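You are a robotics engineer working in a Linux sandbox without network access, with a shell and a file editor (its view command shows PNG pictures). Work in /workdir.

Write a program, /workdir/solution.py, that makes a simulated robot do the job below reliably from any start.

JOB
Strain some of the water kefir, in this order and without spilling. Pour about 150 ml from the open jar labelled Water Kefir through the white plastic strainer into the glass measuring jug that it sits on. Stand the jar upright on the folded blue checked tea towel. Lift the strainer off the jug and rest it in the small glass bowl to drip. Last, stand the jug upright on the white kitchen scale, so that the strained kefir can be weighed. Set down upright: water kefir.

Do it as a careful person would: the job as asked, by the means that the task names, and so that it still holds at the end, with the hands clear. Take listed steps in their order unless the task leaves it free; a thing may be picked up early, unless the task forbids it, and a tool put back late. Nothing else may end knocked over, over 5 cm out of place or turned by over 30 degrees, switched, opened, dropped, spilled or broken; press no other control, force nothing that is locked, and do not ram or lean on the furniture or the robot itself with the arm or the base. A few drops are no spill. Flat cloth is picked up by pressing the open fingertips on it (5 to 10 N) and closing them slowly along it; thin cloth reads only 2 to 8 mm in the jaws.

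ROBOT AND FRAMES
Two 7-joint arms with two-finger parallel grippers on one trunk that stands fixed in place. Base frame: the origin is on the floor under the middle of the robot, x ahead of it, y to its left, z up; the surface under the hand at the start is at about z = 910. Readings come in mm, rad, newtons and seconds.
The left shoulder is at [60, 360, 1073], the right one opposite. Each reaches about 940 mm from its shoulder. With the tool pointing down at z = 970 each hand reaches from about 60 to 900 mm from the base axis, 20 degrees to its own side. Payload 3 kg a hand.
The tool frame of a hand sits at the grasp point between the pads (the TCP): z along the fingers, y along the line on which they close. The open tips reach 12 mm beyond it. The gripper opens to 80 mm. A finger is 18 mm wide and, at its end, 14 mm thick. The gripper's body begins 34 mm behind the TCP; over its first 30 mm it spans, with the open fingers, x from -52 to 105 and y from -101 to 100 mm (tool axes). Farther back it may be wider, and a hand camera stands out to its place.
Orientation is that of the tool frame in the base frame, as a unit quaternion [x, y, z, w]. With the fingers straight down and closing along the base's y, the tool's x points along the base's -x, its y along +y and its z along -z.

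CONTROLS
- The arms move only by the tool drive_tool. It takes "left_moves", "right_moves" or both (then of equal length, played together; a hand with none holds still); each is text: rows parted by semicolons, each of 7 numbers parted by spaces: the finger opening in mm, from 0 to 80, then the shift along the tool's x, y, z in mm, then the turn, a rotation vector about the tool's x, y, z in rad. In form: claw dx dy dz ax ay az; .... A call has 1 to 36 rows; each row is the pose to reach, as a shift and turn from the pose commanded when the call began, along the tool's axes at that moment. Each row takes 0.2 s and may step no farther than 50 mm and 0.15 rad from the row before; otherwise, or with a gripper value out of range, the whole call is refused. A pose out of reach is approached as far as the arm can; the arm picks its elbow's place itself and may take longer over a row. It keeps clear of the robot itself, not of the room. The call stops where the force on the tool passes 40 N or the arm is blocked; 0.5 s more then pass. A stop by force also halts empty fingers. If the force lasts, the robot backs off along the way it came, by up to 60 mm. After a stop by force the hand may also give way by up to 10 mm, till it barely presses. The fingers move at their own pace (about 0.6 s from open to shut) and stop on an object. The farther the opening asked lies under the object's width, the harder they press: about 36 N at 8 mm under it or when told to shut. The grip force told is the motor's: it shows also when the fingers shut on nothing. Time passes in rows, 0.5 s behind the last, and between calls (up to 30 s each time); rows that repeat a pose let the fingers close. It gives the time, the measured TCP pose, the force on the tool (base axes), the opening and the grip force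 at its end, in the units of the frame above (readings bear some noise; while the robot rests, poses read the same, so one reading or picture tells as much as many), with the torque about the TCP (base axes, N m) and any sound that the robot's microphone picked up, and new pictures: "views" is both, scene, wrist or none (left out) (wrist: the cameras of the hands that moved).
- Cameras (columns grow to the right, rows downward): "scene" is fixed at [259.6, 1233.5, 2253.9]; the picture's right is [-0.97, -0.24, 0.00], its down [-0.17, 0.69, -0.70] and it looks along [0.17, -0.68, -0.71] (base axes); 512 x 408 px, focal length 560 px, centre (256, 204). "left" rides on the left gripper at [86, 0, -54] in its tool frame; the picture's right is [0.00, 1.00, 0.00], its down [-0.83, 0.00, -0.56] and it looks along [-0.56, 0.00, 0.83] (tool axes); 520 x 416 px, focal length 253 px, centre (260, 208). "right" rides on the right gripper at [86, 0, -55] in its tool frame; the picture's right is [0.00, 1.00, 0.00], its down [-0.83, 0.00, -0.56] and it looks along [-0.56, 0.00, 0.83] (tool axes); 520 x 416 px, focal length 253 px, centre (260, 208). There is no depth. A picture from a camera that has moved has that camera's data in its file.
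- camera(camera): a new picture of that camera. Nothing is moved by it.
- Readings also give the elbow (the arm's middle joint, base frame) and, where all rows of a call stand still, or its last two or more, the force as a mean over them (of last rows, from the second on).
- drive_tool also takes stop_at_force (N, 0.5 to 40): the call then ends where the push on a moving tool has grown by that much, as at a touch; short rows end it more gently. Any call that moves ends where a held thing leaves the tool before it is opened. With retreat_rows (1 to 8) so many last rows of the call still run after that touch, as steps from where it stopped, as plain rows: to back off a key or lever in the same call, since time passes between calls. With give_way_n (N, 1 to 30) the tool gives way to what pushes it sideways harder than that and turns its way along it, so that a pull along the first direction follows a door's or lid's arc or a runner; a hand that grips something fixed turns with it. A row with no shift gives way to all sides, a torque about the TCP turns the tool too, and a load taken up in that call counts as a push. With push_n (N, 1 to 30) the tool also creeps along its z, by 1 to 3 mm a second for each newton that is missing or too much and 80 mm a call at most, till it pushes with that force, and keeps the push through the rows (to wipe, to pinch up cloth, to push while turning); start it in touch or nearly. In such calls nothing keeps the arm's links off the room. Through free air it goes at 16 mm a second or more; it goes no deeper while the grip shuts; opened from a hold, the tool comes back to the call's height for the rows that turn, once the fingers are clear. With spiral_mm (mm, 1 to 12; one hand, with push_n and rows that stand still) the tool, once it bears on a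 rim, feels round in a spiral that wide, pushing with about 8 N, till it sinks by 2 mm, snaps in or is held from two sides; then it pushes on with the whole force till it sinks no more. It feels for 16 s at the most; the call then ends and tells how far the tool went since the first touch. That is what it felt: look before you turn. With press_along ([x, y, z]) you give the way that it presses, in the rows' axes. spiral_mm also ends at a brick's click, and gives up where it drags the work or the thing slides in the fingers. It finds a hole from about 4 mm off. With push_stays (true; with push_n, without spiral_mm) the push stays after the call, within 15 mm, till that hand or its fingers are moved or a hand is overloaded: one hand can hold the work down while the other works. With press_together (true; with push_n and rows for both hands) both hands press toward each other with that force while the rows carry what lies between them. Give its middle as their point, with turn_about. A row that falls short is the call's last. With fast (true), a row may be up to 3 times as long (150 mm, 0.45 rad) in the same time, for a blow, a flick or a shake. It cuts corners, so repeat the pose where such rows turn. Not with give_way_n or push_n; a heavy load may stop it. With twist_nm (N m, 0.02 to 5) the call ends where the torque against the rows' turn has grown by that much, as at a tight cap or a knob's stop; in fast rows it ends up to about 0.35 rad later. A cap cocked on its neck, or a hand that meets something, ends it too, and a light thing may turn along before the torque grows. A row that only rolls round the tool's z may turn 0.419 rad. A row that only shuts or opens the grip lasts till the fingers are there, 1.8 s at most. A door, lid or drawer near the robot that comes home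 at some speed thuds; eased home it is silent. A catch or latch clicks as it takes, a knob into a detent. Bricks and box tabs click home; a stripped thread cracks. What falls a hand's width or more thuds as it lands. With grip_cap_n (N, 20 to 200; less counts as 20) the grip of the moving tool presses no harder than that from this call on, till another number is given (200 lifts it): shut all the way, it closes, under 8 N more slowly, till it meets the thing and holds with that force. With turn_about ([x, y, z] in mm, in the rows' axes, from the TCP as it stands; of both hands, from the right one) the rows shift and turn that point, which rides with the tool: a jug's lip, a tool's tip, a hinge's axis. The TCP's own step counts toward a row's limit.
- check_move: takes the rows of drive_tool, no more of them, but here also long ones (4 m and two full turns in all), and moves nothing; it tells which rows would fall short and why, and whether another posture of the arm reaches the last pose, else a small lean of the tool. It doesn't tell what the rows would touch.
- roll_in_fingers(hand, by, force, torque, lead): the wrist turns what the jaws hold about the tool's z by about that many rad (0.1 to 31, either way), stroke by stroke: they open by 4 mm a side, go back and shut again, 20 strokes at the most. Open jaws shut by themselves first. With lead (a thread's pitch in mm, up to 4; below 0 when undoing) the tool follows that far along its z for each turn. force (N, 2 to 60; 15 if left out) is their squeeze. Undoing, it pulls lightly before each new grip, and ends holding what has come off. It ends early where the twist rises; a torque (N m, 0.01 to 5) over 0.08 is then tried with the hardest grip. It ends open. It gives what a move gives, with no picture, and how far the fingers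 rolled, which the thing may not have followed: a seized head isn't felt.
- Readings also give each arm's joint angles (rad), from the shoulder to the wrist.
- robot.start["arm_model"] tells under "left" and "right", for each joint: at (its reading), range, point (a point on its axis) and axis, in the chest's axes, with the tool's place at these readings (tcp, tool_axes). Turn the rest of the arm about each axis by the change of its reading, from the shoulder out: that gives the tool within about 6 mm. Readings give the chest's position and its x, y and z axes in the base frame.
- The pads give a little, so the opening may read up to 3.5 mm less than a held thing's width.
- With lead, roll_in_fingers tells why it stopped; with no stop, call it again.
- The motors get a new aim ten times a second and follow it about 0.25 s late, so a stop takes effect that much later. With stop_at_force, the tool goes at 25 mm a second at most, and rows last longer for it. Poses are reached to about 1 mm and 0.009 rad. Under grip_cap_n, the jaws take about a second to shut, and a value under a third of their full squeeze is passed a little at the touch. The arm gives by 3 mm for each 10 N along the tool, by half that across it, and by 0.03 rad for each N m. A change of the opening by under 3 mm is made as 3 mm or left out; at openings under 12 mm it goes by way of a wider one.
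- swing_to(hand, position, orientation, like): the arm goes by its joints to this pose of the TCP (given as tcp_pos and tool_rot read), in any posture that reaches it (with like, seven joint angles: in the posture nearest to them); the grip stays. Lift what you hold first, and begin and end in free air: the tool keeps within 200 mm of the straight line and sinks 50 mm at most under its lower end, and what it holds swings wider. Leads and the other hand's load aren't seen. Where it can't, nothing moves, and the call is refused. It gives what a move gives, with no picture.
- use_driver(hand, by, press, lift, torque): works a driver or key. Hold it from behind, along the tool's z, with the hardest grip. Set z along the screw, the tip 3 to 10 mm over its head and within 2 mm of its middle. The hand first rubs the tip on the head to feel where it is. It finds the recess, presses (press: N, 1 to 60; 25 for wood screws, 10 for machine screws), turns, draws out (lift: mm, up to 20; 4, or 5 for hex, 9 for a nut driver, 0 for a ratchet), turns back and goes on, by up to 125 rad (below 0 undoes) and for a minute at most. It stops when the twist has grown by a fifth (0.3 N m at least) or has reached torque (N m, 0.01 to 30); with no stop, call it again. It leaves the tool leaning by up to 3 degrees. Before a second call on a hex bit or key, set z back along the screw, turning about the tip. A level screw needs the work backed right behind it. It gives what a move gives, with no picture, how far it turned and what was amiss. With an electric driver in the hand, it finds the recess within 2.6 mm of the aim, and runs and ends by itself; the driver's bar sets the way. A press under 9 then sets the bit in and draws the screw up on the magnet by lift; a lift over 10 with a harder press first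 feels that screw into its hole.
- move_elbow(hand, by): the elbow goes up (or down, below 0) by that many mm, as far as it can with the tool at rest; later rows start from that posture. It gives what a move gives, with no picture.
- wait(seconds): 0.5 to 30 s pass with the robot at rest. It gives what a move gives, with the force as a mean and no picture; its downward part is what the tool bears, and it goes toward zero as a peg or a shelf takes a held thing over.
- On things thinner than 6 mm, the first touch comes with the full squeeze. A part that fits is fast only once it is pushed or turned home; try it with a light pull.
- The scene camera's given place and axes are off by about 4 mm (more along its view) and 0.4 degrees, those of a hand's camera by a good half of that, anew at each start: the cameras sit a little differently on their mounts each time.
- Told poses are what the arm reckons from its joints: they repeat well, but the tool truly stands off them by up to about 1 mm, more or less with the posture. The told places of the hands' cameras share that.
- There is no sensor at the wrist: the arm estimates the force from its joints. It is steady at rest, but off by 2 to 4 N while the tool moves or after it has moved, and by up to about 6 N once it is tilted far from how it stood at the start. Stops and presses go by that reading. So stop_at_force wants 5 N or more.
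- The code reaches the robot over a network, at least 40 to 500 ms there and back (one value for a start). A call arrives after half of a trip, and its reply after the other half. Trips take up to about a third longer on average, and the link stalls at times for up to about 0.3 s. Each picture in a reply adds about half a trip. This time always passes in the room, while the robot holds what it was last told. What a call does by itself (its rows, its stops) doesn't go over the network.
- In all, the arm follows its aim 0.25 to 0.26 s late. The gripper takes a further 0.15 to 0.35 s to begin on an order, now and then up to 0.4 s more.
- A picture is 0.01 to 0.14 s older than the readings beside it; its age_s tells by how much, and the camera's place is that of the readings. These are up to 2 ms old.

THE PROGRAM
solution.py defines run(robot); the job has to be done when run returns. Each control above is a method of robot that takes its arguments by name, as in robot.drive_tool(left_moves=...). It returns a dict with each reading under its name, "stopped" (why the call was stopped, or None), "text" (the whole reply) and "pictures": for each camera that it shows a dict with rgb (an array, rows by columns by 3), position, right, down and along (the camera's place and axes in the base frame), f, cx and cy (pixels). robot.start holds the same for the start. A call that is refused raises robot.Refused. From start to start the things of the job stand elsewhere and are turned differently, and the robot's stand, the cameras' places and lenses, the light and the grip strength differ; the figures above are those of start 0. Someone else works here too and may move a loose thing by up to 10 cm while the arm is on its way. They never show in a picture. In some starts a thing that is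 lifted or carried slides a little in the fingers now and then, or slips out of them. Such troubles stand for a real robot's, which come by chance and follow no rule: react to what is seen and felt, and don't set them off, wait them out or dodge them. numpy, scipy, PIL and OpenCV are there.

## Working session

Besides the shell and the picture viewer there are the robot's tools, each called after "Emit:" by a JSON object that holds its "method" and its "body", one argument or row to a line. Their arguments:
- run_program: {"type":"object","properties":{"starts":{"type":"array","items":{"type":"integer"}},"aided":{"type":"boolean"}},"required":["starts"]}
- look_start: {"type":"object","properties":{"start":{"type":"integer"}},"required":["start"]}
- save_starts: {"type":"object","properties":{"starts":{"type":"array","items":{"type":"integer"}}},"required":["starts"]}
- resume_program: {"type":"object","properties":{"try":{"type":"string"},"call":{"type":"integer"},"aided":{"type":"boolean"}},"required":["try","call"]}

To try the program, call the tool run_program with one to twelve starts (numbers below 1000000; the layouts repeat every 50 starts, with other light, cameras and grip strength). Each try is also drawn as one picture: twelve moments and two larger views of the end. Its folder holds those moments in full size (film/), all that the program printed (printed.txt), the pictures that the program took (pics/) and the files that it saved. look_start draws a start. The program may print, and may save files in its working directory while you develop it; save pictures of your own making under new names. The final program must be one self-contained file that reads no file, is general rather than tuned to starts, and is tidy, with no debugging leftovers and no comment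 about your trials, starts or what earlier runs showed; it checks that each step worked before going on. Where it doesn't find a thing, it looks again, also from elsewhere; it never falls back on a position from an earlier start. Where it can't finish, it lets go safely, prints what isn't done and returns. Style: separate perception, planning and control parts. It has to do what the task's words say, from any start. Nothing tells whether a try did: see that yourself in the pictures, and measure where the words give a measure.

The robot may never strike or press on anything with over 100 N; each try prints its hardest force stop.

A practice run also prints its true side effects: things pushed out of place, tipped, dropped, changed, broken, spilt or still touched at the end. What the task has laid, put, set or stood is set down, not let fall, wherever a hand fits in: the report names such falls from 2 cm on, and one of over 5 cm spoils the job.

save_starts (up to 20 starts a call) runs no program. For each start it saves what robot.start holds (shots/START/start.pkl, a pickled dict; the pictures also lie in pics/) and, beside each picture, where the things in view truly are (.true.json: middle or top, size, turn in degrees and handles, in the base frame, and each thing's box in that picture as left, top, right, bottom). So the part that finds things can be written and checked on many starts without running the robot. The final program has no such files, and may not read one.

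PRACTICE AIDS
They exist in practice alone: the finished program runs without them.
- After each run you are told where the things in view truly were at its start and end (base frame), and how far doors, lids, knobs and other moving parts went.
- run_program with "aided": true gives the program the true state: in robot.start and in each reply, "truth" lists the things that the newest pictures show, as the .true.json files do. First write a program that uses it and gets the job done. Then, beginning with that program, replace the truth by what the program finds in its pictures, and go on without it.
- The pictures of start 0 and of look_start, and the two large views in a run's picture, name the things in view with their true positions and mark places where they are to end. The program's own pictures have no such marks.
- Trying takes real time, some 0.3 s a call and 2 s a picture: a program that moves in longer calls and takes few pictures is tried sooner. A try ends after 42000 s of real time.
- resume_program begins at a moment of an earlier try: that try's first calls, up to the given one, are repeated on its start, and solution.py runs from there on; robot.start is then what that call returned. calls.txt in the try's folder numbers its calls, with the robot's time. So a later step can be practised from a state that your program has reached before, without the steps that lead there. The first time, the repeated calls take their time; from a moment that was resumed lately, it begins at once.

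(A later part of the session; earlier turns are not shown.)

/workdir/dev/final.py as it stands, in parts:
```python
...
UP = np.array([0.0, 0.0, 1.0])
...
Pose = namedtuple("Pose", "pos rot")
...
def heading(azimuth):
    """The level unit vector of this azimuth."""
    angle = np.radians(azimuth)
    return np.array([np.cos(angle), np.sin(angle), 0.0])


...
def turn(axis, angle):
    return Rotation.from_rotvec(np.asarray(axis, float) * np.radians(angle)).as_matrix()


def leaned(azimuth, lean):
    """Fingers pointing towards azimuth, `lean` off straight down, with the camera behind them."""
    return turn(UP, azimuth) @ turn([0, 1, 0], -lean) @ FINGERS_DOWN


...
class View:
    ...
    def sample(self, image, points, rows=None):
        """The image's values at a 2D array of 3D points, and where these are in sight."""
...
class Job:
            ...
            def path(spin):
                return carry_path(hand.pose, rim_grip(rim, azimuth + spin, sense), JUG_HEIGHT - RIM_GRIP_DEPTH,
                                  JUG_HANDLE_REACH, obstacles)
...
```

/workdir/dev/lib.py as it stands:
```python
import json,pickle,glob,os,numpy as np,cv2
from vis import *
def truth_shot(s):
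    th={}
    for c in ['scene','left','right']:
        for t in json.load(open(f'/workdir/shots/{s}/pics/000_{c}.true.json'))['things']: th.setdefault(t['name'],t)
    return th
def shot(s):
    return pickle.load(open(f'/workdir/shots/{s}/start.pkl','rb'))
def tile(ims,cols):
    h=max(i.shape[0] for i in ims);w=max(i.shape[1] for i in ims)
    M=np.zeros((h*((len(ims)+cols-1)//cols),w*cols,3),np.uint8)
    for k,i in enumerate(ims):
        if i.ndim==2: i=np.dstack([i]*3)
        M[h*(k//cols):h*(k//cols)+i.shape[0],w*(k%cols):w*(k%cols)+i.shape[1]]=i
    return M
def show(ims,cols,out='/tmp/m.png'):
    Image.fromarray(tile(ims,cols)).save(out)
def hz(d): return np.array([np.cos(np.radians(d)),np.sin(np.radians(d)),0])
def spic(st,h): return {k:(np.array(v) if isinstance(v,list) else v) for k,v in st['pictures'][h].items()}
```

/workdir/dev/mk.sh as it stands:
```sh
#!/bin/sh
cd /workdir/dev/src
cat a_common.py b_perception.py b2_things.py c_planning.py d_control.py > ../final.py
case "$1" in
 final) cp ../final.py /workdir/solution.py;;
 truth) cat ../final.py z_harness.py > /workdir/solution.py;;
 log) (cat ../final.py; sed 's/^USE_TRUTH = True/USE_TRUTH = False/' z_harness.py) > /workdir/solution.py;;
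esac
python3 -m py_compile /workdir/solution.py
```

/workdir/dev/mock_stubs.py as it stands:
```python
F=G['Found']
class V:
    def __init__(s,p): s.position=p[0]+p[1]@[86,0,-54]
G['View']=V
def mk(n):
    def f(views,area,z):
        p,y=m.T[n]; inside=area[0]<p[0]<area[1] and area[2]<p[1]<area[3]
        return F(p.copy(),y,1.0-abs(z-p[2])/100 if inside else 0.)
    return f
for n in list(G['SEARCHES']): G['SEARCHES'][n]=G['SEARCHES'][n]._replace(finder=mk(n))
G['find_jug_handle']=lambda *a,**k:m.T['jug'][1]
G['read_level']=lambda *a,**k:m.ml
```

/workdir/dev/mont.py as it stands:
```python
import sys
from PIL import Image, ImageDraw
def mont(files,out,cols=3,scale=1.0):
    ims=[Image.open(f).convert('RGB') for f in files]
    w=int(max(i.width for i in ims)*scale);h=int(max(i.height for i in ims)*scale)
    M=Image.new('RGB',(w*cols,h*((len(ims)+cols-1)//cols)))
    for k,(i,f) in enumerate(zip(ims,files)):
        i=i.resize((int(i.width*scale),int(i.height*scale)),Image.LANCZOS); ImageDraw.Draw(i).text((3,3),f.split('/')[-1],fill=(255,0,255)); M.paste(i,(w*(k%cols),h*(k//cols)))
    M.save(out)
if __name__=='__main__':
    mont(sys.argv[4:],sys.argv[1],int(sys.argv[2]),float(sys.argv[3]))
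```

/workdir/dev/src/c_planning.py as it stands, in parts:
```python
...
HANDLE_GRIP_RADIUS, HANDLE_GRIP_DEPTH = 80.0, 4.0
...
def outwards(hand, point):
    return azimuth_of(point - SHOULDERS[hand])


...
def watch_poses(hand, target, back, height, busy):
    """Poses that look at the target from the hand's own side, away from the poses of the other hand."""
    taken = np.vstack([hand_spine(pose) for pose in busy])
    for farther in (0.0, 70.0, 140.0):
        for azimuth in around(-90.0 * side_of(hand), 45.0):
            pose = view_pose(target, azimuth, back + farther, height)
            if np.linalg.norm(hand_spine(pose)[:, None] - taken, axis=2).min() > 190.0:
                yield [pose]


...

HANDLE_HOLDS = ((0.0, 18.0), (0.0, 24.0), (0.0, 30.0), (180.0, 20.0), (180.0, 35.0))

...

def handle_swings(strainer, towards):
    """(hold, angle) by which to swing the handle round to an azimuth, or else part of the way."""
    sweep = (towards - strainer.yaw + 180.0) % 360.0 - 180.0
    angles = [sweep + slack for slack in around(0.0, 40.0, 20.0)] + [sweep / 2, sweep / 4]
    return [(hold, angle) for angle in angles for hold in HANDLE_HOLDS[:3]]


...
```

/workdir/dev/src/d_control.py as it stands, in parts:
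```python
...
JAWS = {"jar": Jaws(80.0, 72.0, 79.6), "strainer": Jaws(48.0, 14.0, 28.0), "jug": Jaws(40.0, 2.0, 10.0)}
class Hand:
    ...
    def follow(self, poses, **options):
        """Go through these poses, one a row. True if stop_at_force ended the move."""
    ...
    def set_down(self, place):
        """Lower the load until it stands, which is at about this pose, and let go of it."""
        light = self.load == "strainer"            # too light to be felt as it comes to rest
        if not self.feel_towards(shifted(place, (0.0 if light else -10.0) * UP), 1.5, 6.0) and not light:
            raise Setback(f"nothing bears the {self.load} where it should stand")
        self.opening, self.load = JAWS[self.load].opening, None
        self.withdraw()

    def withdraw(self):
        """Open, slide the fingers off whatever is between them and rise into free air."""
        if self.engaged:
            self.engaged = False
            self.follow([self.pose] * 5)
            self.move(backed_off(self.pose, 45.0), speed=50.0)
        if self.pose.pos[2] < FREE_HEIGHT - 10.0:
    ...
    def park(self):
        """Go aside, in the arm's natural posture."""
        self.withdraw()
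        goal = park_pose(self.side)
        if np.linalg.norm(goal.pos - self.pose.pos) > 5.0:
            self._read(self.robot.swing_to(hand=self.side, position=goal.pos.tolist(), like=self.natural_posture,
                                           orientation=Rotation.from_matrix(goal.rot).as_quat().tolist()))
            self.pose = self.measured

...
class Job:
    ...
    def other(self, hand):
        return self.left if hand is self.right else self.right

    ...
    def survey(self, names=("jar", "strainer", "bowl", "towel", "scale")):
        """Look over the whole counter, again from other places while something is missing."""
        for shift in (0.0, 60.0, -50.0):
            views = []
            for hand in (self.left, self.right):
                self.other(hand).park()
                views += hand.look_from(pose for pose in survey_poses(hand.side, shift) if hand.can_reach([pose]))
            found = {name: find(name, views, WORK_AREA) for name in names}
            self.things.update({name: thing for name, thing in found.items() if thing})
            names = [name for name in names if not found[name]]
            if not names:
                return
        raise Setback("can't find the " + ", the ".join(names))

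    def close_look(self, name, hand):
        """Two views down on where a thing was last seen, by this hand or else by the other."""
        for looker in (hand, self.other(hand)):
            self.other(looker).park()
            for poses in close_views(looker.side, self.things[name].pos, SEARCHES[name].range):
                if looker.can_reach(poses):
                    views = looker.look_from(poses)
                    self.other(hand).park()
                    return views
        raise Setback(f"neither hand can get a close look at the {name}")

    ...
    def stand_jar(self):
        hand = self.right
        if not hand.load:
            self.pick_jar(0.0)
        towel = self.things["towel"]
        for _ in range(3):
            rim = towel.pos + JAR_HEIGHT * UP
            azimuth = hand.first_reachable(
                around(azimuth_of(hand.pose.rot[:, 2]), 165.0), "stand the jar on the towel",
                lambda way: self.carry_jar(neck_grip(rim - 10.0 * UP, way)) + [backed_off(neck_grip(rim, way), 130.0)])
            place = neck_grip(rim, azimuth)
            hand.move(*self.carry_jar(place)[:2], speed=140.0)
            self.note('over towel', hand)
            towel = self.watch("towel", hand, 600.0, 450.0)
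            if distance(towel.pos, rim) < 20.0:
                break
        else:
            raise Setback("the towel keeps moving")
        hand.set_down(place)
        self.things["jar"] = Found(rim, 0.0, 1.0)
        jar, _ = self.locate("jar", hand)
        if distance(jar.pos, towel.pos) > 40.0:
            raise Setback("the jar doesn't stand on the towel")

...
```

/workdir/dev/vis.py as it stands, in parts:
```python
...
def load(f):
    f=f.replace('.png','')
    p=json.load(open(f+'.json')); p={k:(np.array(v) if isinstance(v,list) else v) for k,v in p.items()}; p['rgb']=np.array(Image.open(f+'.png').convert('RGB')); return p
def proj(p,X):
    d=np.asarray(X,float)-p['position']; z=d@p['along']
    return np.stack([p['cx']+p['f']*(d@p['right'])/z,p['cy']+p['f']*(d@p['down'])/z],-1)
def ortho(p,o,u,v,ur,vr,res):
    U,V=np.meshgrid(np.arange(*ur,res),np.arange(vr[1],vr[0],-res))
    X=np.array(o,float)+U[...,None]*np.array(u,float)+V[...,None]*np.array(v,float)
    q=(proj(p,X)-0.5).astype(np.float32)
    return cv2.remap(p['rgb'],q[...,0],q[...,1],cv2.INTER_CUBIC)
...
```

```bash
cd /workdir/dev; python3 - <<'EOF'
p='src/c_planning.py'; s=open(p).read()
old=s[s.index('HANDLE_HOLDS = '):s.index('def handle_swings')]
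s=s.replace(old,'''# How the fingers stand on the handle: towards its end (0) or towards the cup (180), how far they
# lean that way, and how far sideways.
Hold = namedtuple("Hold", "towards lean roll")
CARRYING_HOLDS = [Hold(0, 18, 0), Hold(0, 24, 0), Hold(0, 30, 0), Hold(180, 20, 0), Hold(180, 35, 0)]
SWINGING_HOLDS = [Hold(0, 18, 0), Hold(0, 24, 0), Hold(0, 18, 15), Hold(0, 18, -15), Hold(0, 5, 15), Hold(0, 5, -15)]


def handle_grip(top, yaw, hold):
    return Pose(top + HANDLE_GRIP_RADIUS * heading(yaw) - HANDLE_GRIP_DEPTH * UP,
                turn(heading(yaw), hold.roll) @ leaned(yaw + hold.towards, hold.lean))


''')
s=s.replace("for hold in HANDLE_HOLDS[:3]]","for hold in SWINGING_HOLDS]")
open(p,'w').write(s)
p='src/d_control.py'; s=open(p).read()
s=s.replace("HANDLE_HOLDS","CARRYING_HOLDS")
open(p,'w').write(s)
EOF
./mk.sh truth; export OMP_NUM_THREADS=1; python3 mock.py 1 2
```

```text
1 294s 165c ml149 YNN ['Setback: the right hand finds no way to turn the strainer', 'Setback: the right hand finds no way to turn the strainer', 'Setback: the right hand finds no way to turn the strainer', 'Setback: the right hand finds no way to turn the strainer', 'Not done: rest the strainer in the bowl; stand the jug on the scale'] {}
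2 291s 165c ml149 YNN ['Setback: the right hand finds no way to turn the strainer', 'Setback: the right hand finds no way to turn the strainer', 'Setback: the right hand finds no way to turn the strainer', 'Setback: the right hand finds no way to turn the strainer', 'Not done: rest the strainer in the bowl; stand the jug on the scale'] {}
```

```bash
cd /workdir/dev; python3 - <<'EOF'
p='src/c_planning.py'; s=open(p).read()
s=s.replace('''SWINGING_HOLDS = [Hold(0, 18, 0), Hold(0, 24, 0), Hold(0, 18, 15), Hold(0, 18, -15), Hold(0, 5, 15), Hold(0, 5, -15)]''','''SWINGING_HOLDS = [Hold(0, lean, roll) for roll in (0, 15, -15) for lean in (18, 5)] + CARRYING_HOLDS[1:]''')
open(p,'w').write(s)
EOF
./mk.sh truth; cat >> mock_stubs.py <<'EOF'
_sp=G['Job'].pick_strainer
def sp(self,hand,hold):
    G['print']('pick',hand.side,tuple(hold),round(self.things['strainer'].yaw)) if hand.side=='right' or hold.towards else None; return _sp(self,hand,hold)
G['Job'].pick_strainer=sp
EOF
export OMP_NUM_THREADS=1; python3 mock.py 1 2
```

```text
1 459s 222c ml149 YNN ['pick right (0, 5, 15) -40', 'pick right (180, 20, 0) -126', 'pick left (180, 20, 0) 148', "Setback: can't see the bowl", 'pick left (180, 20, 0) 148', "Setback: can't see the bowl", 'pick left (180, 20, 0) 148', "Setback: can't see the bowl", 'pick left (180, 20, 0) 148', "Setback: can't see the bowl", 'Not done: rest the strainer in the bowl; stand the jug on the scale'] {}
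2 337s 178c ml149 YYY ['pick right (0, 5, 15) -40', 'pick right (180, 20, 0) -126', 'pick left (180, 20, 0) 148'] {'arm-arm': (-84, 'rest_strainer>set_down>withdraw')}
```

```bash
cd /workdir/dev; python3 - <<'EOF'
p='src/c_planning.py'; s=open(p).read()
s=s.replace("for farther in (0.0, 70.0, 140.0):","for farther in (0.0, 70.0, 140.0, 210.0):")
open(p,'w').write(s)
p='src/d_control.py'; s=open(p).read()
s=s.replace('''        self.opening, self.load = JAWS[self.load].opening, None
        self.withdraw()

    def withdraw(self):
        """Open, slide the fingers off whatever is between them and rise into free air."""
        if self.engaged:
            self.engaged = False
            self.follow([self.pose] * 5)
''','''        self.opening, self.load = JAWS[self.load].opening, None
        self.follow([self.pose] * 5)

    def withdraw(self):
        """Open, slide the fingers off whatever is between them and rise into free air."""
        if self.engaged:
            self.engaged = False
            self.follow([self.pose] * 4)
''')
s=s.replace('''        self.other(hand).park()
        hand.set_down(place)
''','''        hand.set_down(place)
''')
s=s.replace('''        for looker in (hand, self.other(hand)):
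            self.other(looker).park()
''','''        for looker in (hand, self.other(hand)):
            self.other(looker).park()
            looker.withdraw()
''')
s=s.replace('''                self.other(hand).park()
                views += hand''','''                self.other(hand).park()
                hand.withdraw()
                views += hand''')
open(p,'w').write(s)
EOF
./mk.sh truth; export OMP_NUM_THREADS=1; python3 mock.py | grep -v 'YYY \[\] {}' | grep -v lcam-jug
```

```text
1 342s 183c ml149 YYY ['pick right (0, 5, 15) -40', 'pick right (180, 20, 0) -126', 'pick left (180, 20, 0) 148'] {}
2 344s 183c ml149 YYY ['pick right (0, 5, 15) -40', 'pick right (180, 20, 0) -126', 'pick left (180, 20, 0) 148'] {'arm-arm': (-46, 'rest_strainer')}
24 249s 137c ml149 YYY [] {'arm-arm': (-5, 'weigh_jug>locate>close_look>withdraw')}
28 243s 137c ml149 YYY [] {'arm-arm': (-5, 'weigh_jug>locate>close_look>withdraw')}
```

Emit:
{"method": "run_program", "body": {
  "starts": [0,1,12],
  "aided": true
}}

```text
start 0: the program ran to its end; ended at 247 s after 210 calls; force stops 0; side effects: none; picture: runs/015_start0/film.png
truly, at the start (base frame, mm): water kefir jar middle [536.0, 91.0, 994.0], turned 87.0 degrees; glass measuring jug middle [708.0, 14.0, 958.0], turned 60.0 degrees; folded tea towel middle [376.0, -338.0, 918.0], turned 136.0 degrees; white plastic strainer middle [741.0, -35.0, 996.0], turned -40.0 degrees; small glass bowl middle [727.0, 345.0, 939.0], turned 108.0 degrees; kitchen scale pan top [370.0, 278.0, 928.0], turned 0.0 degrees; cotton string middle [692.0, -175.0, 911.0]; kitchen scale tare button middle [425.0, 174.0, 929.0], slid to -0.0 (shut 0.0, open 2.0); kitchen scale middle [370.0, 260.0, 919.0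], turned 0.0 degrees; muslin jar cover middle [630.0, -340.0, 910.0], its own corners [[535.0, -278.0, 910.0], [568.0, -435.0, 910.0], [725.0, -402.0, 910.0], [692.0, -245.0, 910.0]], 100% lying open; white jar lid middle [890.0, 360.0, 1073.0], turned -82.0 degrees
truly, at the end (base frame, mm): water kefir jar middle [374.0, -338.0, 1011.0], turned 40.0 degrees; glass measuring jug middle [378.0, 291.0, 976.0], turned 51.0 degrees; folded tea towel middle [376.0, -338.0, 918.0], turned 135.0 degrees; white plastic strainer middle [696.0, 303.0, 958.0], turned -131.0 degrees; small glass bowl middle [727.0, 345.0, 939.0], turned 108.0 degrees; dial middle [560.0, 640.0, 958.0], turned to 0.0 degrees (shut 0.0, open 355.0); wooden spoon middle [320.0, -700.0, 918.0], turned -90.0 degrees; kitchen timer middle [560.0, 640.0, 927.0], turned -80.0 degrees
truly, parts that move: kitchen scale tare button slides from 0 (shut) to 2 (open) mm: -0 at the start, -0 to -0 on the way, -0 at the end; dial turns from 0 (shut) to 355 (open) degrees: 0 at the start, 0 to 0 on the way, 0 at the end; kettle lid turns from 0 (shut) to 82 (open) degrees: -0 at the start, -0 to -0 on the way, -0 at the end; kettle switch turns from 0 (shut) to 14 (open) degrees: 0 at the start, 0 to 0 on the way, 0 at the end; top left unit drawer slides from 0 (shut) to 475 (open) mm: 0 at the start, 0 to 0 on the way, 0 at the end
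poured 140 tilt 76.5
Done.

start 1: the program ran to its end; ended at 358 s after 435 calls; force stops 0; side effects: none; picture: runs/015_start1/film.png
truly, at the start (base frame, mm): water kefir jar middle [523.0, -176.0, 994.0], turned -126.0 degrees; glass measuring jug middle [808.0, -86.0, 958.0], turned 60.0 degrees; folded tea towel middle [444.0, -416.0, 918.0], turned -49.0 degrees; white plastic strainer middle [841.0, -135.0, 996.0], turned -40.0 degrees; small glass bowl middle [778.0, 347.0, 939.0], turned 93.0 degrees; kitchen scale pan top [470.0, 178.0, 928.0], turned 0.0 degrees; kitchen scale middle [470.0, 160.0, 919.0], turned 0.0 degrees; dial middle [660.0, 540.0, 958.0], turned to 0.0 degrees (shut 0.0, open 355.0); kitchen scale tare button middle [525.0, 74.0, 929.0], slid to -0.0 (shut 0.0, open 2.0); cotton string middle [792.0, -275.0, 911.0]; kitchen timer middle [660.0, 540.0, 927.0], turned -80.0 degrees; muslin jar cover middle [730.0, -440.0, 910.0], its own corners [[635.0, -379.0, 910.0], [668.0, -535.0, 910.0], [825.0, -502.0, 910.0], [792.0, -345.0, 910.0]], 100% lying open; kettle switch middle [774.0, 552.0, 948.0], turned to 0.0 degrees (shut 0.0, open 14.0); kettle lid middle [871.0, 604.0, 1125.0], turned to -0.0 degrees (shut 0.0, open 82.0); white jar lid middle [990.0, 260.0, 1073.0], turned -82.0 degrees
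truly, at the end (base frame, mm): water kefir jar middle [441.0, -417.0, 1011.0], turned -119.0 degrees; glass measuring jug middle [477.0, 193.0, 976.0], turned 57.0 degrees; folded tea towel middle [443.0, -416.0, 918.0], turned -49.0 degrees; white plastic strainer middle [744.0, 310.0, 958.0], turned -130.0 degrees; small glass bowl middle [778.0, 347.0, 939.0], turned 93.0 degrees
truly, parts that move: dial turns from 0 (shut) to 355 (open) degrees: 0 at the start, 0 to 0 on the way, 0 at the end; kitchen scale tare button slides from 0 (shut) to 2 (open) mm: -0 at the start, -0 to -0 on the way, -0 at the end; kettle switch turns from 0 (shut) to 14 (open) degrees: 0 at the start, 0 to 0 on the way, 0 at the end; kettle lid turns from 0 (shut) to 82 (open) degrees: -0 at the start, -0 to -0 on the way, -0 at the end
poured 156 tilt 75.3
Done.

start 12: the program ran to its end; ended at 269 s after 211 calls; force stops 0; side effects: none; picture: runs/015_start12/film.png
truly, at the start (base frame, mm): water kefir jar middle [571.0, -125.0, 994.0], turned -61.0 degrees; glass measuring jug middle [758.0, -36.0, 958.0], turned 60.0 degrees; folded tea towel middle [378.0, -293.0, 918.0], turned -80.0 degrees; white plastic strainer middle [791.0, -85.0, 996.0], turned -40.0 degrees; small glass bowl middle [596.0, 253.0, 939.0], turned -102.0 degrees; kitchen scale pan top [420.0, 228.0, 928.0], turned 0.0 degrees; kitchen scale tare button middle [475.0, 124.0, 929.0], slid to -0.0 (shut 0.0, open 2.0); white jar lid middle [940.0, 310.0, 1073.0], turned -82.0 degrees; kitchen scale middle [420.0, 210.0, 919.0], turned 0.0 degrees
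truly, at the end (base frame, mm): water kefir jar middle [378.0, -293.0, 1011.0], turned -94.0 degrees; glass measuring jug middle [427.0, 242.0, 976.0], turned 55.0 degrees; folded tea towel middle [378.0, -293.0, 918.0], turned -80.0 degrees; white plastic strainer middle [611.0, 206.0, 958.0], turned -71.0 degrees; small glass bowl middle [596.0, 253.0, 939.0], turned -102.0 degrees; dial middle [610.0, 590.0, 958.0], turned to 0.0 degrees (shut 0.0, open 355.0)
truly, parts that move: kitchen scale tare button slides from 0 (shut) to 2 (open) mm: -0 at the start, -0 to -0 on the way, -0 at the end; dial turns from 0 (shut) to 355 (open) degrees: 0 at the start, 0 to 0 on the way, 0 at the end; kettle lid turns from 0 (shut) to 82 (open) degrees: -0 at the start, -0 to -0 on the way, -0 at the end; kettle switch turns from 0 (shut) to 14 (open) degrees: 0 at the start, 0 to 0 on the way, 0 at the end
poured 179 tilt 80.5
Done.
```

View /workdir/runs/015_start12/film.png

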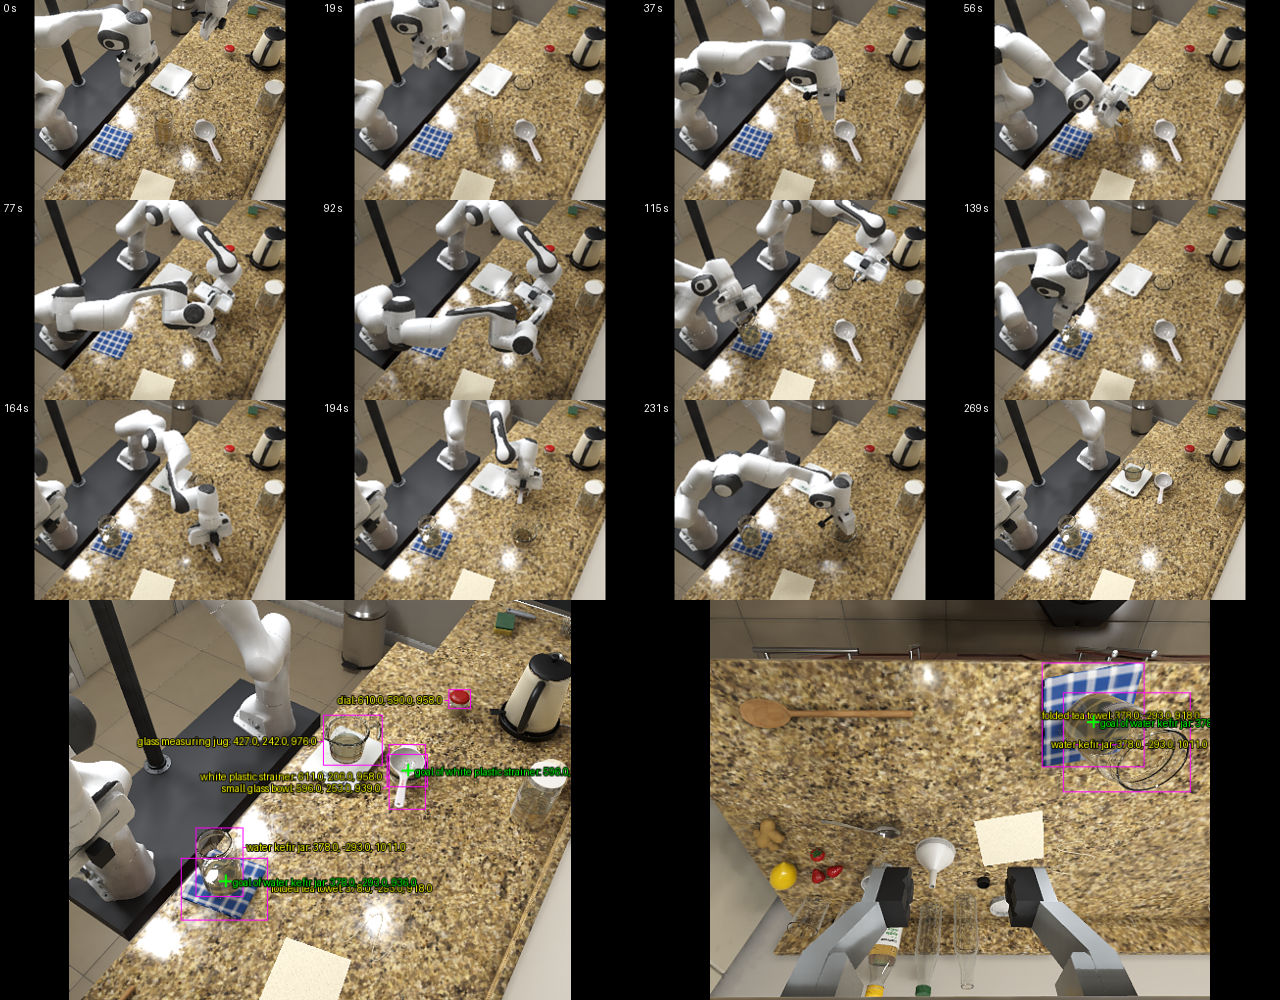

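```bash
cd /workdir/dev; cat > logs.py <<'EOF'
import pickle,glob,os,sys,numpy as np
from vis import load
_idx={}
def index(run):
    if run not in _idx:
        f=run+'/idx.pkl'
        if not os.path.exists(f):
            d={}
            for p in sorted(glob.glob(run+'/pics/*.png')): d[int(load(p)['rgb'].astype(np.int64).sum())]=p
            pickle.dump(d,open(f,'wb'))
        _idx[run]=pickle.load(open(f,'rb'))
    return _idx[run]
def getlog(run):
    L=pickle.load(open(run+'/log.pkl','rb')); I=index(run)
    for e in L: e['files']=[I.get(k) for k in e.get('keys',[])]; e['run']=run
    return L
def runs(pat): return [r for r in sorted(glob.glob('/workdir/runs/'+pat)) if os.path.exists(r+'/log.pkl')]
def G():
    g={}; exec(compile(open('/workdir/dev/final.py').read(),'final.py','exec'),g); return g
if __name__=='__main__':
    for r in runs(sys.argv[1]):
        print(r[14:])
        for e in getlog(r):
            c=e['call']; fs=[os.path.basename(f)[:-4] if f else None for f in e['files']]
            if c=='stop': print(' stop %.0f'%e['t'],e['text'][:80])
            elif c=='note': print(' note %.0f'%e['t'],e['what'],e['name'],e['rel'],e['w'],e['truth'] and e['truth'].get('tilt'),fs[0])
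            elif c=='level': print(' L%.0f/%s'%(e['res'],e['jar'] and e['jar']['tilt']),end='')
            elif c=='neck': pass
            else:
                tr=e['truth']; r_=e['res']
                print(' %s %.0f %s'%(c,e['t'],e['by']),'none' if not r_ else (np.round(r_[0][:2]-tr[0][:2],1),int(r_[0][2]),int(r_[1]-tr[1]) if c in('strainer','scale') else '',round(r_[2],2)) if tr else 'notruth',fs[0])
EOF
python3 logs.py '015_start12'
```

```text
015_start12
 jar 25 survey (array([-0.6,  0.6]), 1078, '', 0.6) 005_left
 strainer 25 survey (array([-5.2,  2.6]), 1013, 359, np.float64(0.54)) 005_left
 bowl 25 survey (array([-0.5,  0.4]), 969, '', 0.56) 005_left
 towel 25 survey (array([-2.8,  7. ]), 927, '', np.float64(0.9)) 005_left
 scale 25 survey (array([ 0.2, -0.2]), 928, 0, np.float64(0.7)) 005_left
 strainer 37 locate (array([-4. ,  3.2]), 1013, 359, np.float64(0.76)) 037_right
 jar 42 locate (array([-0.8,  0.7]), 1078, '', 0.87) 045_right
 note 56 closed jar [56.6 -0.8 57.8] 78.8 0 056_right
 note 58 lifted jar [56.9 -0.9 57.8] 78.8 0 059_right
 note 62 stand jar [56.1 -0.7 58. ] 78.8 0 062_right
 note 71 propped jar [57.5 -0.6 58. ] 78.8 0 066_right
 L0/58 L0/60 L0/62 L0/64 L0/66 L0/68 L0/69 L0/72 L57/73 L86/75 L124/77 L124/77 L168/78 note 103 back jar [56.6 -0.4 58.6] 78.8 1 101_right
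 L179/1 note 116 over towel jar [58.4 -0.2 59.1] 78.4 0 114_right
 towel 120 watch (array([-0. , 15.2]), 927, '', np.float64(0.67)) 117_left
 stop 125 stopped in row 20 (right hand): the force on the tool changed by as much as was 
 jar 139 locate (array([-1.3,  0.2]), 1095, '', 0.88) 129_right
 bowl 148 locate (array([2. , 0.8]), 969, '', 0.99) 136_left
 strainer 156 locate (array([-1.4,  2.3]), 1013, 359, np.float64(0.71)) 153_left
 strainer 159 confirm (array([-0.3,  1.2]), 1013, 359, np.float64(0.41)) 161_left
 note 166 closed strainer [30.7  1.7 -3.1] 19.2 1 166_left
 note 170 lifted strainer [30.7  1.2 -2.7] 19.2 1 169_left
 bowl 182 watch (array([-5.8, -5.1]), 969, '', 0.31) 175_right
 note 182 over bowl strainer [31.   1.5 -2.5] 19.2 2 176_left
 strainer 206 locate (array([-0.2,  3.9]), 976, 360, np.float64(0.63)) 190_left
 jug 221 locate (array([-0.3,  1.1]), 1006, '', 0.24) 205_right
 jug 224 confirm (array([-0.3,  1.4]), 1006, '', 0.27) 210_right
 note 231 closed jug [-15.2 -49.6  28.9] 6.0 1 215_right
 note 233 lifted jug [-15.7 -48.8  29.8] 5.6 3 217_right
 note 241 over scale jug [-15.6 -50.1  32.1] 5.2 3 220_right
 scale 246 watch none 224_left
 stop 251 stopped in row 16 (right hand): the force on the tool changed by as much as was 
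 jug 266 locate (array([3.3, 2.2]), 1006, '', 0.36) 241_right
```

```bash
cd /workdir/dev; cat > disp.py <<'EOF'
import sys
from logs import *
from lib import *
ims=[]
for r in [x for p in sys.argv[1:] for x in runs(p)]:
    L=getlog(r); sc=[e for e in L if e['call']=='scale' and (e['truth'] or e['res'])]
    last=[e for e in L if e['call'] in('display',)] or [e for e in L if e['call']=='jug']
    if not sc or not last: continue
    s=sc[-1]['truth'] or sc[-1]['res']; c=np.r_[s[0][:2],928]; y=s[1]
    row=[ortho(load(f),c-85*hz(y),hz(y+90),-hz(y),(-45,45),(-22,22),0.6) for f in last[-1]['files'][:2]]
    im=np.vstack(row+row)[:2*row[0].shape[0]].copy(); cv2.putText(im,r[14:].replace('start',''),(2,10),0,.4,(255,0,255)); ims.append(im)
show(ims,min(6,len(ims)))
EOF
python3 disp.py '015*'
```

```text
(no output)
```

View /tmp/m.png

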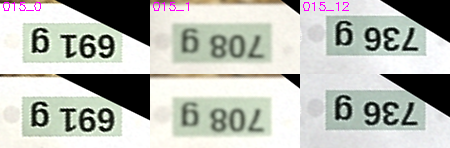

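```bash
cd /workdir/dev; sed -i 's/hz(y+90),-hz(y),/hz(y-90),hz(y),/' disp.py; cat > lv.py <<'EOF'
import sys
from logs import *
from lib import *
g=G()
def wallpts(p,c,sides=np.arange(-50,50,0.6),hs=np.arange(62,-10,-0.5)):
    a=g['azimuth_of'](p['position']-c)+sides; r=47+0.094*hs
    return np.stack([c[0]+r[:,None]*np.cos(np.radians(a)),c[1]+r[:,None]*np.sin(np.radians(a)),910+hs[:,None]+0*a],-1)
if __name__=='__main__':
  ims=[]
  for r in runs(sys.argv[1]):
    L=[e for e in getlog(r) if e['call']=='level']; n=int(sys.argv[2])
    for e in [L[0]]+L[-n+1:]:
        p=load(e['files'][0]); q=(proj(p,wallpts(p,e['centre']))-.5).astype(np.float32)
        im=cv2.remap(p['rgb'],q[...,0],q[...,1],cv2.INTER_CUBIC); cv2.putText(im,'%.0f t%.1f %s'%(e['res'],e['t'],e['jar']['tilt'] if e['jar'] else ''),(2,10),0,.4,(255,0,255)); ims.append(im)
  show(ims,n)
EOF
python3 lv.py '015*' 8; python3 -c "
from logs import *
L=[e for e in getlog('/workdir/runs/015_start12') if e['call']=='level']
import mont; mont.mont([L[0]['files'][0],L[-3]['files'][0]],'/tmp/m2.png',2,1)"
```

```text
(no output)
```

View /tmp/m.png

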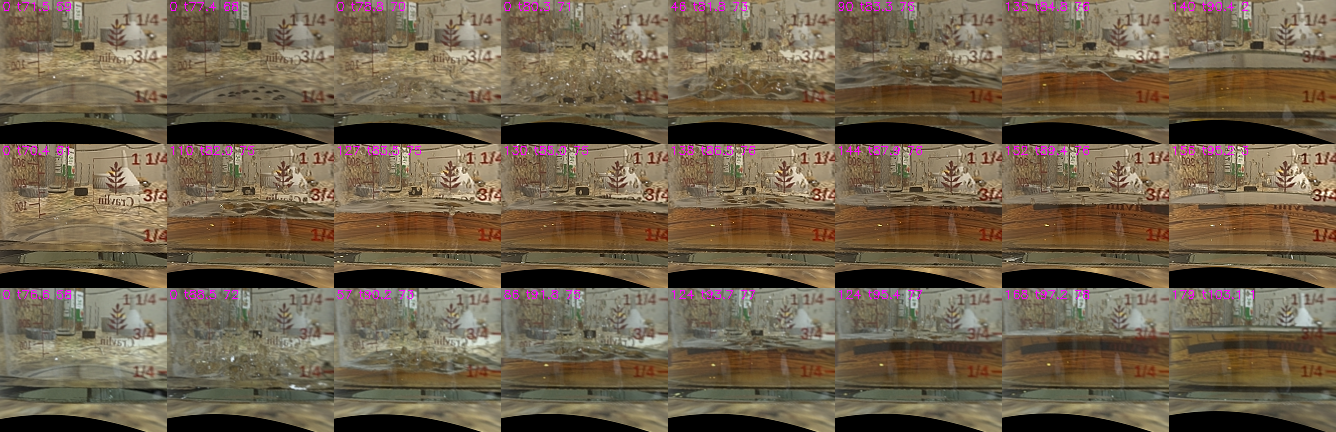

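View /tmp/m2.png

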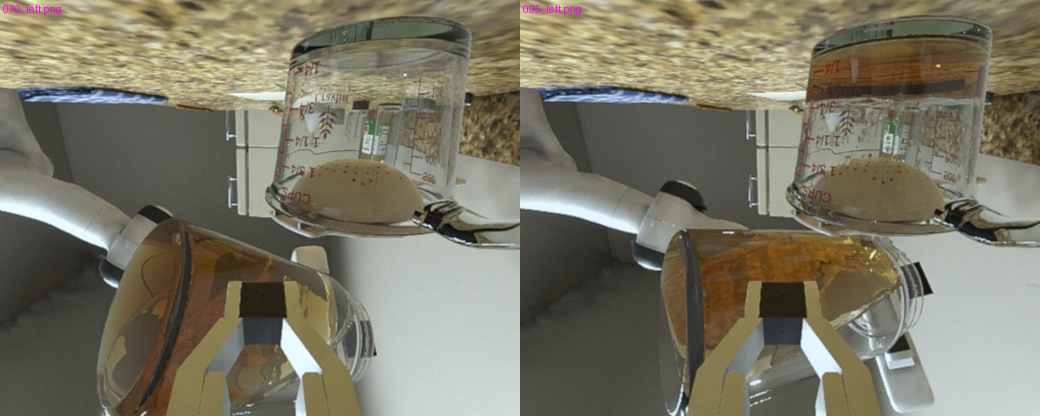

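```bash
cd /workdir/dev; cat > plot.py <<'EOF'
import numpy as np,cv2
COL=[(255,80,80),(80,255,80),(90,140,255),(255,255,80),(255,80,255),(80,255,255),(255,255,255),(255,160,60)]
def plot(x,ys,w=430,h=200,yr=None,title='',xt=10,marks=()):
    im=np.zeros((h,w,3),np.uint8); lo,hi=yr or (min(np.nanmin(y) for y in ys),max(np.nanmax(y) for y in ys))
    X=lambda v:(np.asarray(v,float)-x[0])/(x[-1]-x[0])*(w-1); Y=lambda v:h-1-(np.asarray(v)-lo)/(hi-lo+1e-9)*(h-1)
    for t in np.arange(np.ceil(min(x[0],x[-1])/xt)*xt,max(x[0],x[-1]),xt): cv2.line(im,(int(X(t)),0),(int(X(t)),h),(60,60,60)); cv2.putText(im,'%g'%t,(int(X(t)),h-3),0,.33,(200,200,200))
    cv2.line(im,(0,int(Y(0))),(w,int(Y(0))),(60,60,60))
    for m in marks: cv2.line(im,(int(X(m)),0),(int(X(m)),h),(200,200,200))
    for k,y in enumerate(ys): cv2.polylines(im,[np.stack([X(x),Y(y)],1).astype(np.int32)],False,COL[k%8],1,cv2.LINE_AA)
    cv2.putText(im,'%s [%.2f %.2f]'%(title,lo,hi),(2,10),0,.36,(255,255,255)); return im
EOF
cat > t4.py <<'EOF'
from lv import *; from plot import plot
ims=[]; hs=np.arange(-8,50,.25)
for r in runs('015*'):
    L=[e for e in getlog(r) if e['call']=='level']
    V=[g['View'](load(f)) for f in (L[0]['files'][1],L[-4]['files'][0],L[-2]['files'][0],L[-1]['files'][0])]
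    W=wallpts(load(L[0]['files'][1]),L[0]['centre'],np.arange(-30,30,.6),hs); print(np.round(V[0].position-L[0]['centre']+[0,0,103]))
    for ch in('amber','light','green'):
        ims.append(plot(hs,[np.median(v.sample(getattr(v,ch),W)[0],axis=1) for v in V],title=r[14:]+ch))
show(ims,3)
EOF
python3 t4.py
```

```text
[-43. 182.  49.]
[-33. 182.  47.]
[-44. 180.  46.]
```

View /tmp/m.png

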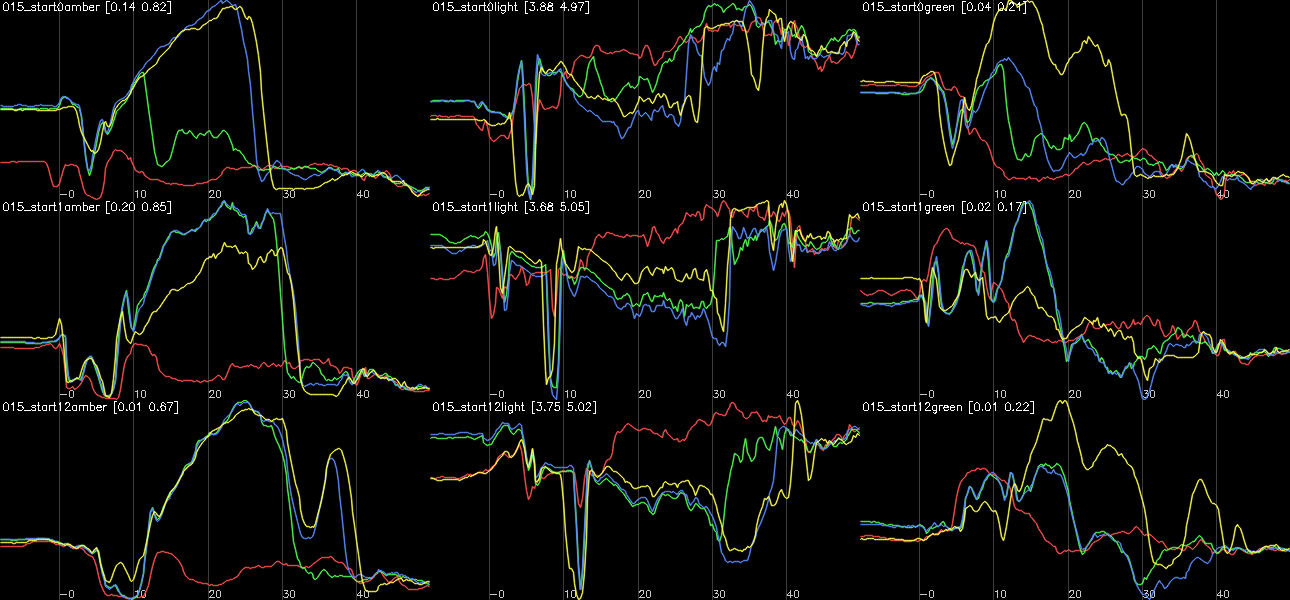

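```bash
cd /workdir/dev; python3 -c "
from logs import *
from lib import *
import mont
print(sorted(int(shot(s)['pictures'][h]['f']) for s in range(30) for h in('left','right'))[::6], max(shot(s)['pictures'][h]['f'] for s in range(30) for h in('left','right')))
fs=[]
for r in ('015_start0','015_start1'):
    L=getlog('/workdir/runs/'+r)
    fs+=[[e for e in L if e['call']=='neck'][0]['files'][0],[e for e in L if e.get('what')=='lifted'][0]['files'][0],[e for e in L if e['call']=='jug' and e['by']=='locate'][0]['files'][0]]
mont.mont(fs,'/tmp/m.png',3,.9)"
```

```text
[253, 253, 253, 253, 253, 253, 253, 253, 253, 253] 253.3
```

View /tmp/m.png

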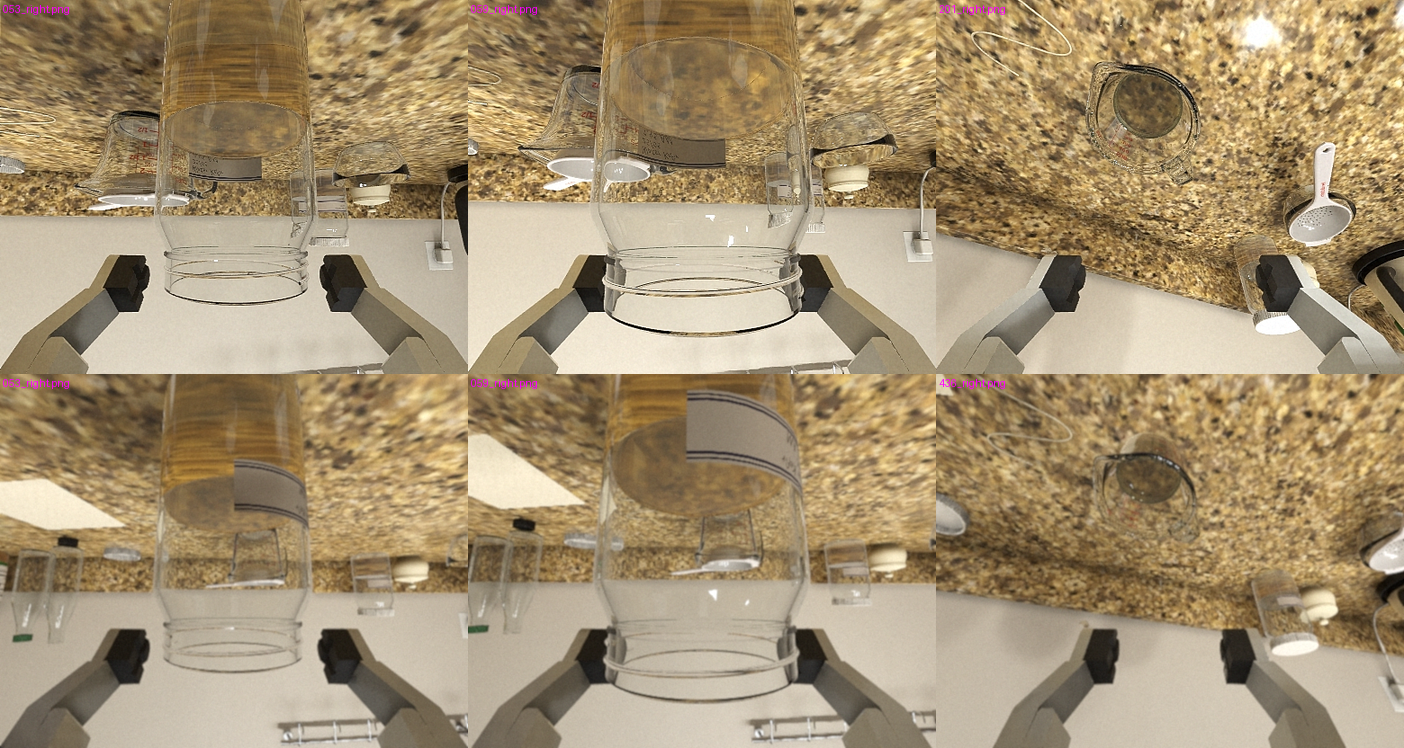

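```bash
cd /workdir/dev; cat > t5.py <<'EOF'
from logs import *
from lib import *
ims=[]
for r in runs('015*'):
    L=getlog(r); e1=[e for e in L if e['call']=='strainer' and e['by']=='locate'][0]; J=[e for e in L if e['call']=='jug']
    for f in e1['files']+J[0]['files']+J[1]['files']+J[-1]['files'][:1]:
        c=(J[-1] if f in J[-1]['files'] else J[0])['truth'][0]
        ims.append(ortho(load(f),[c[0],c[1],c[2]+44],[0,-1,0],[1,0,0],(-125,125),(-110,110),1.05))
show(ims,6)
EOF
python3 t5.py
```

```text
(no output)
```

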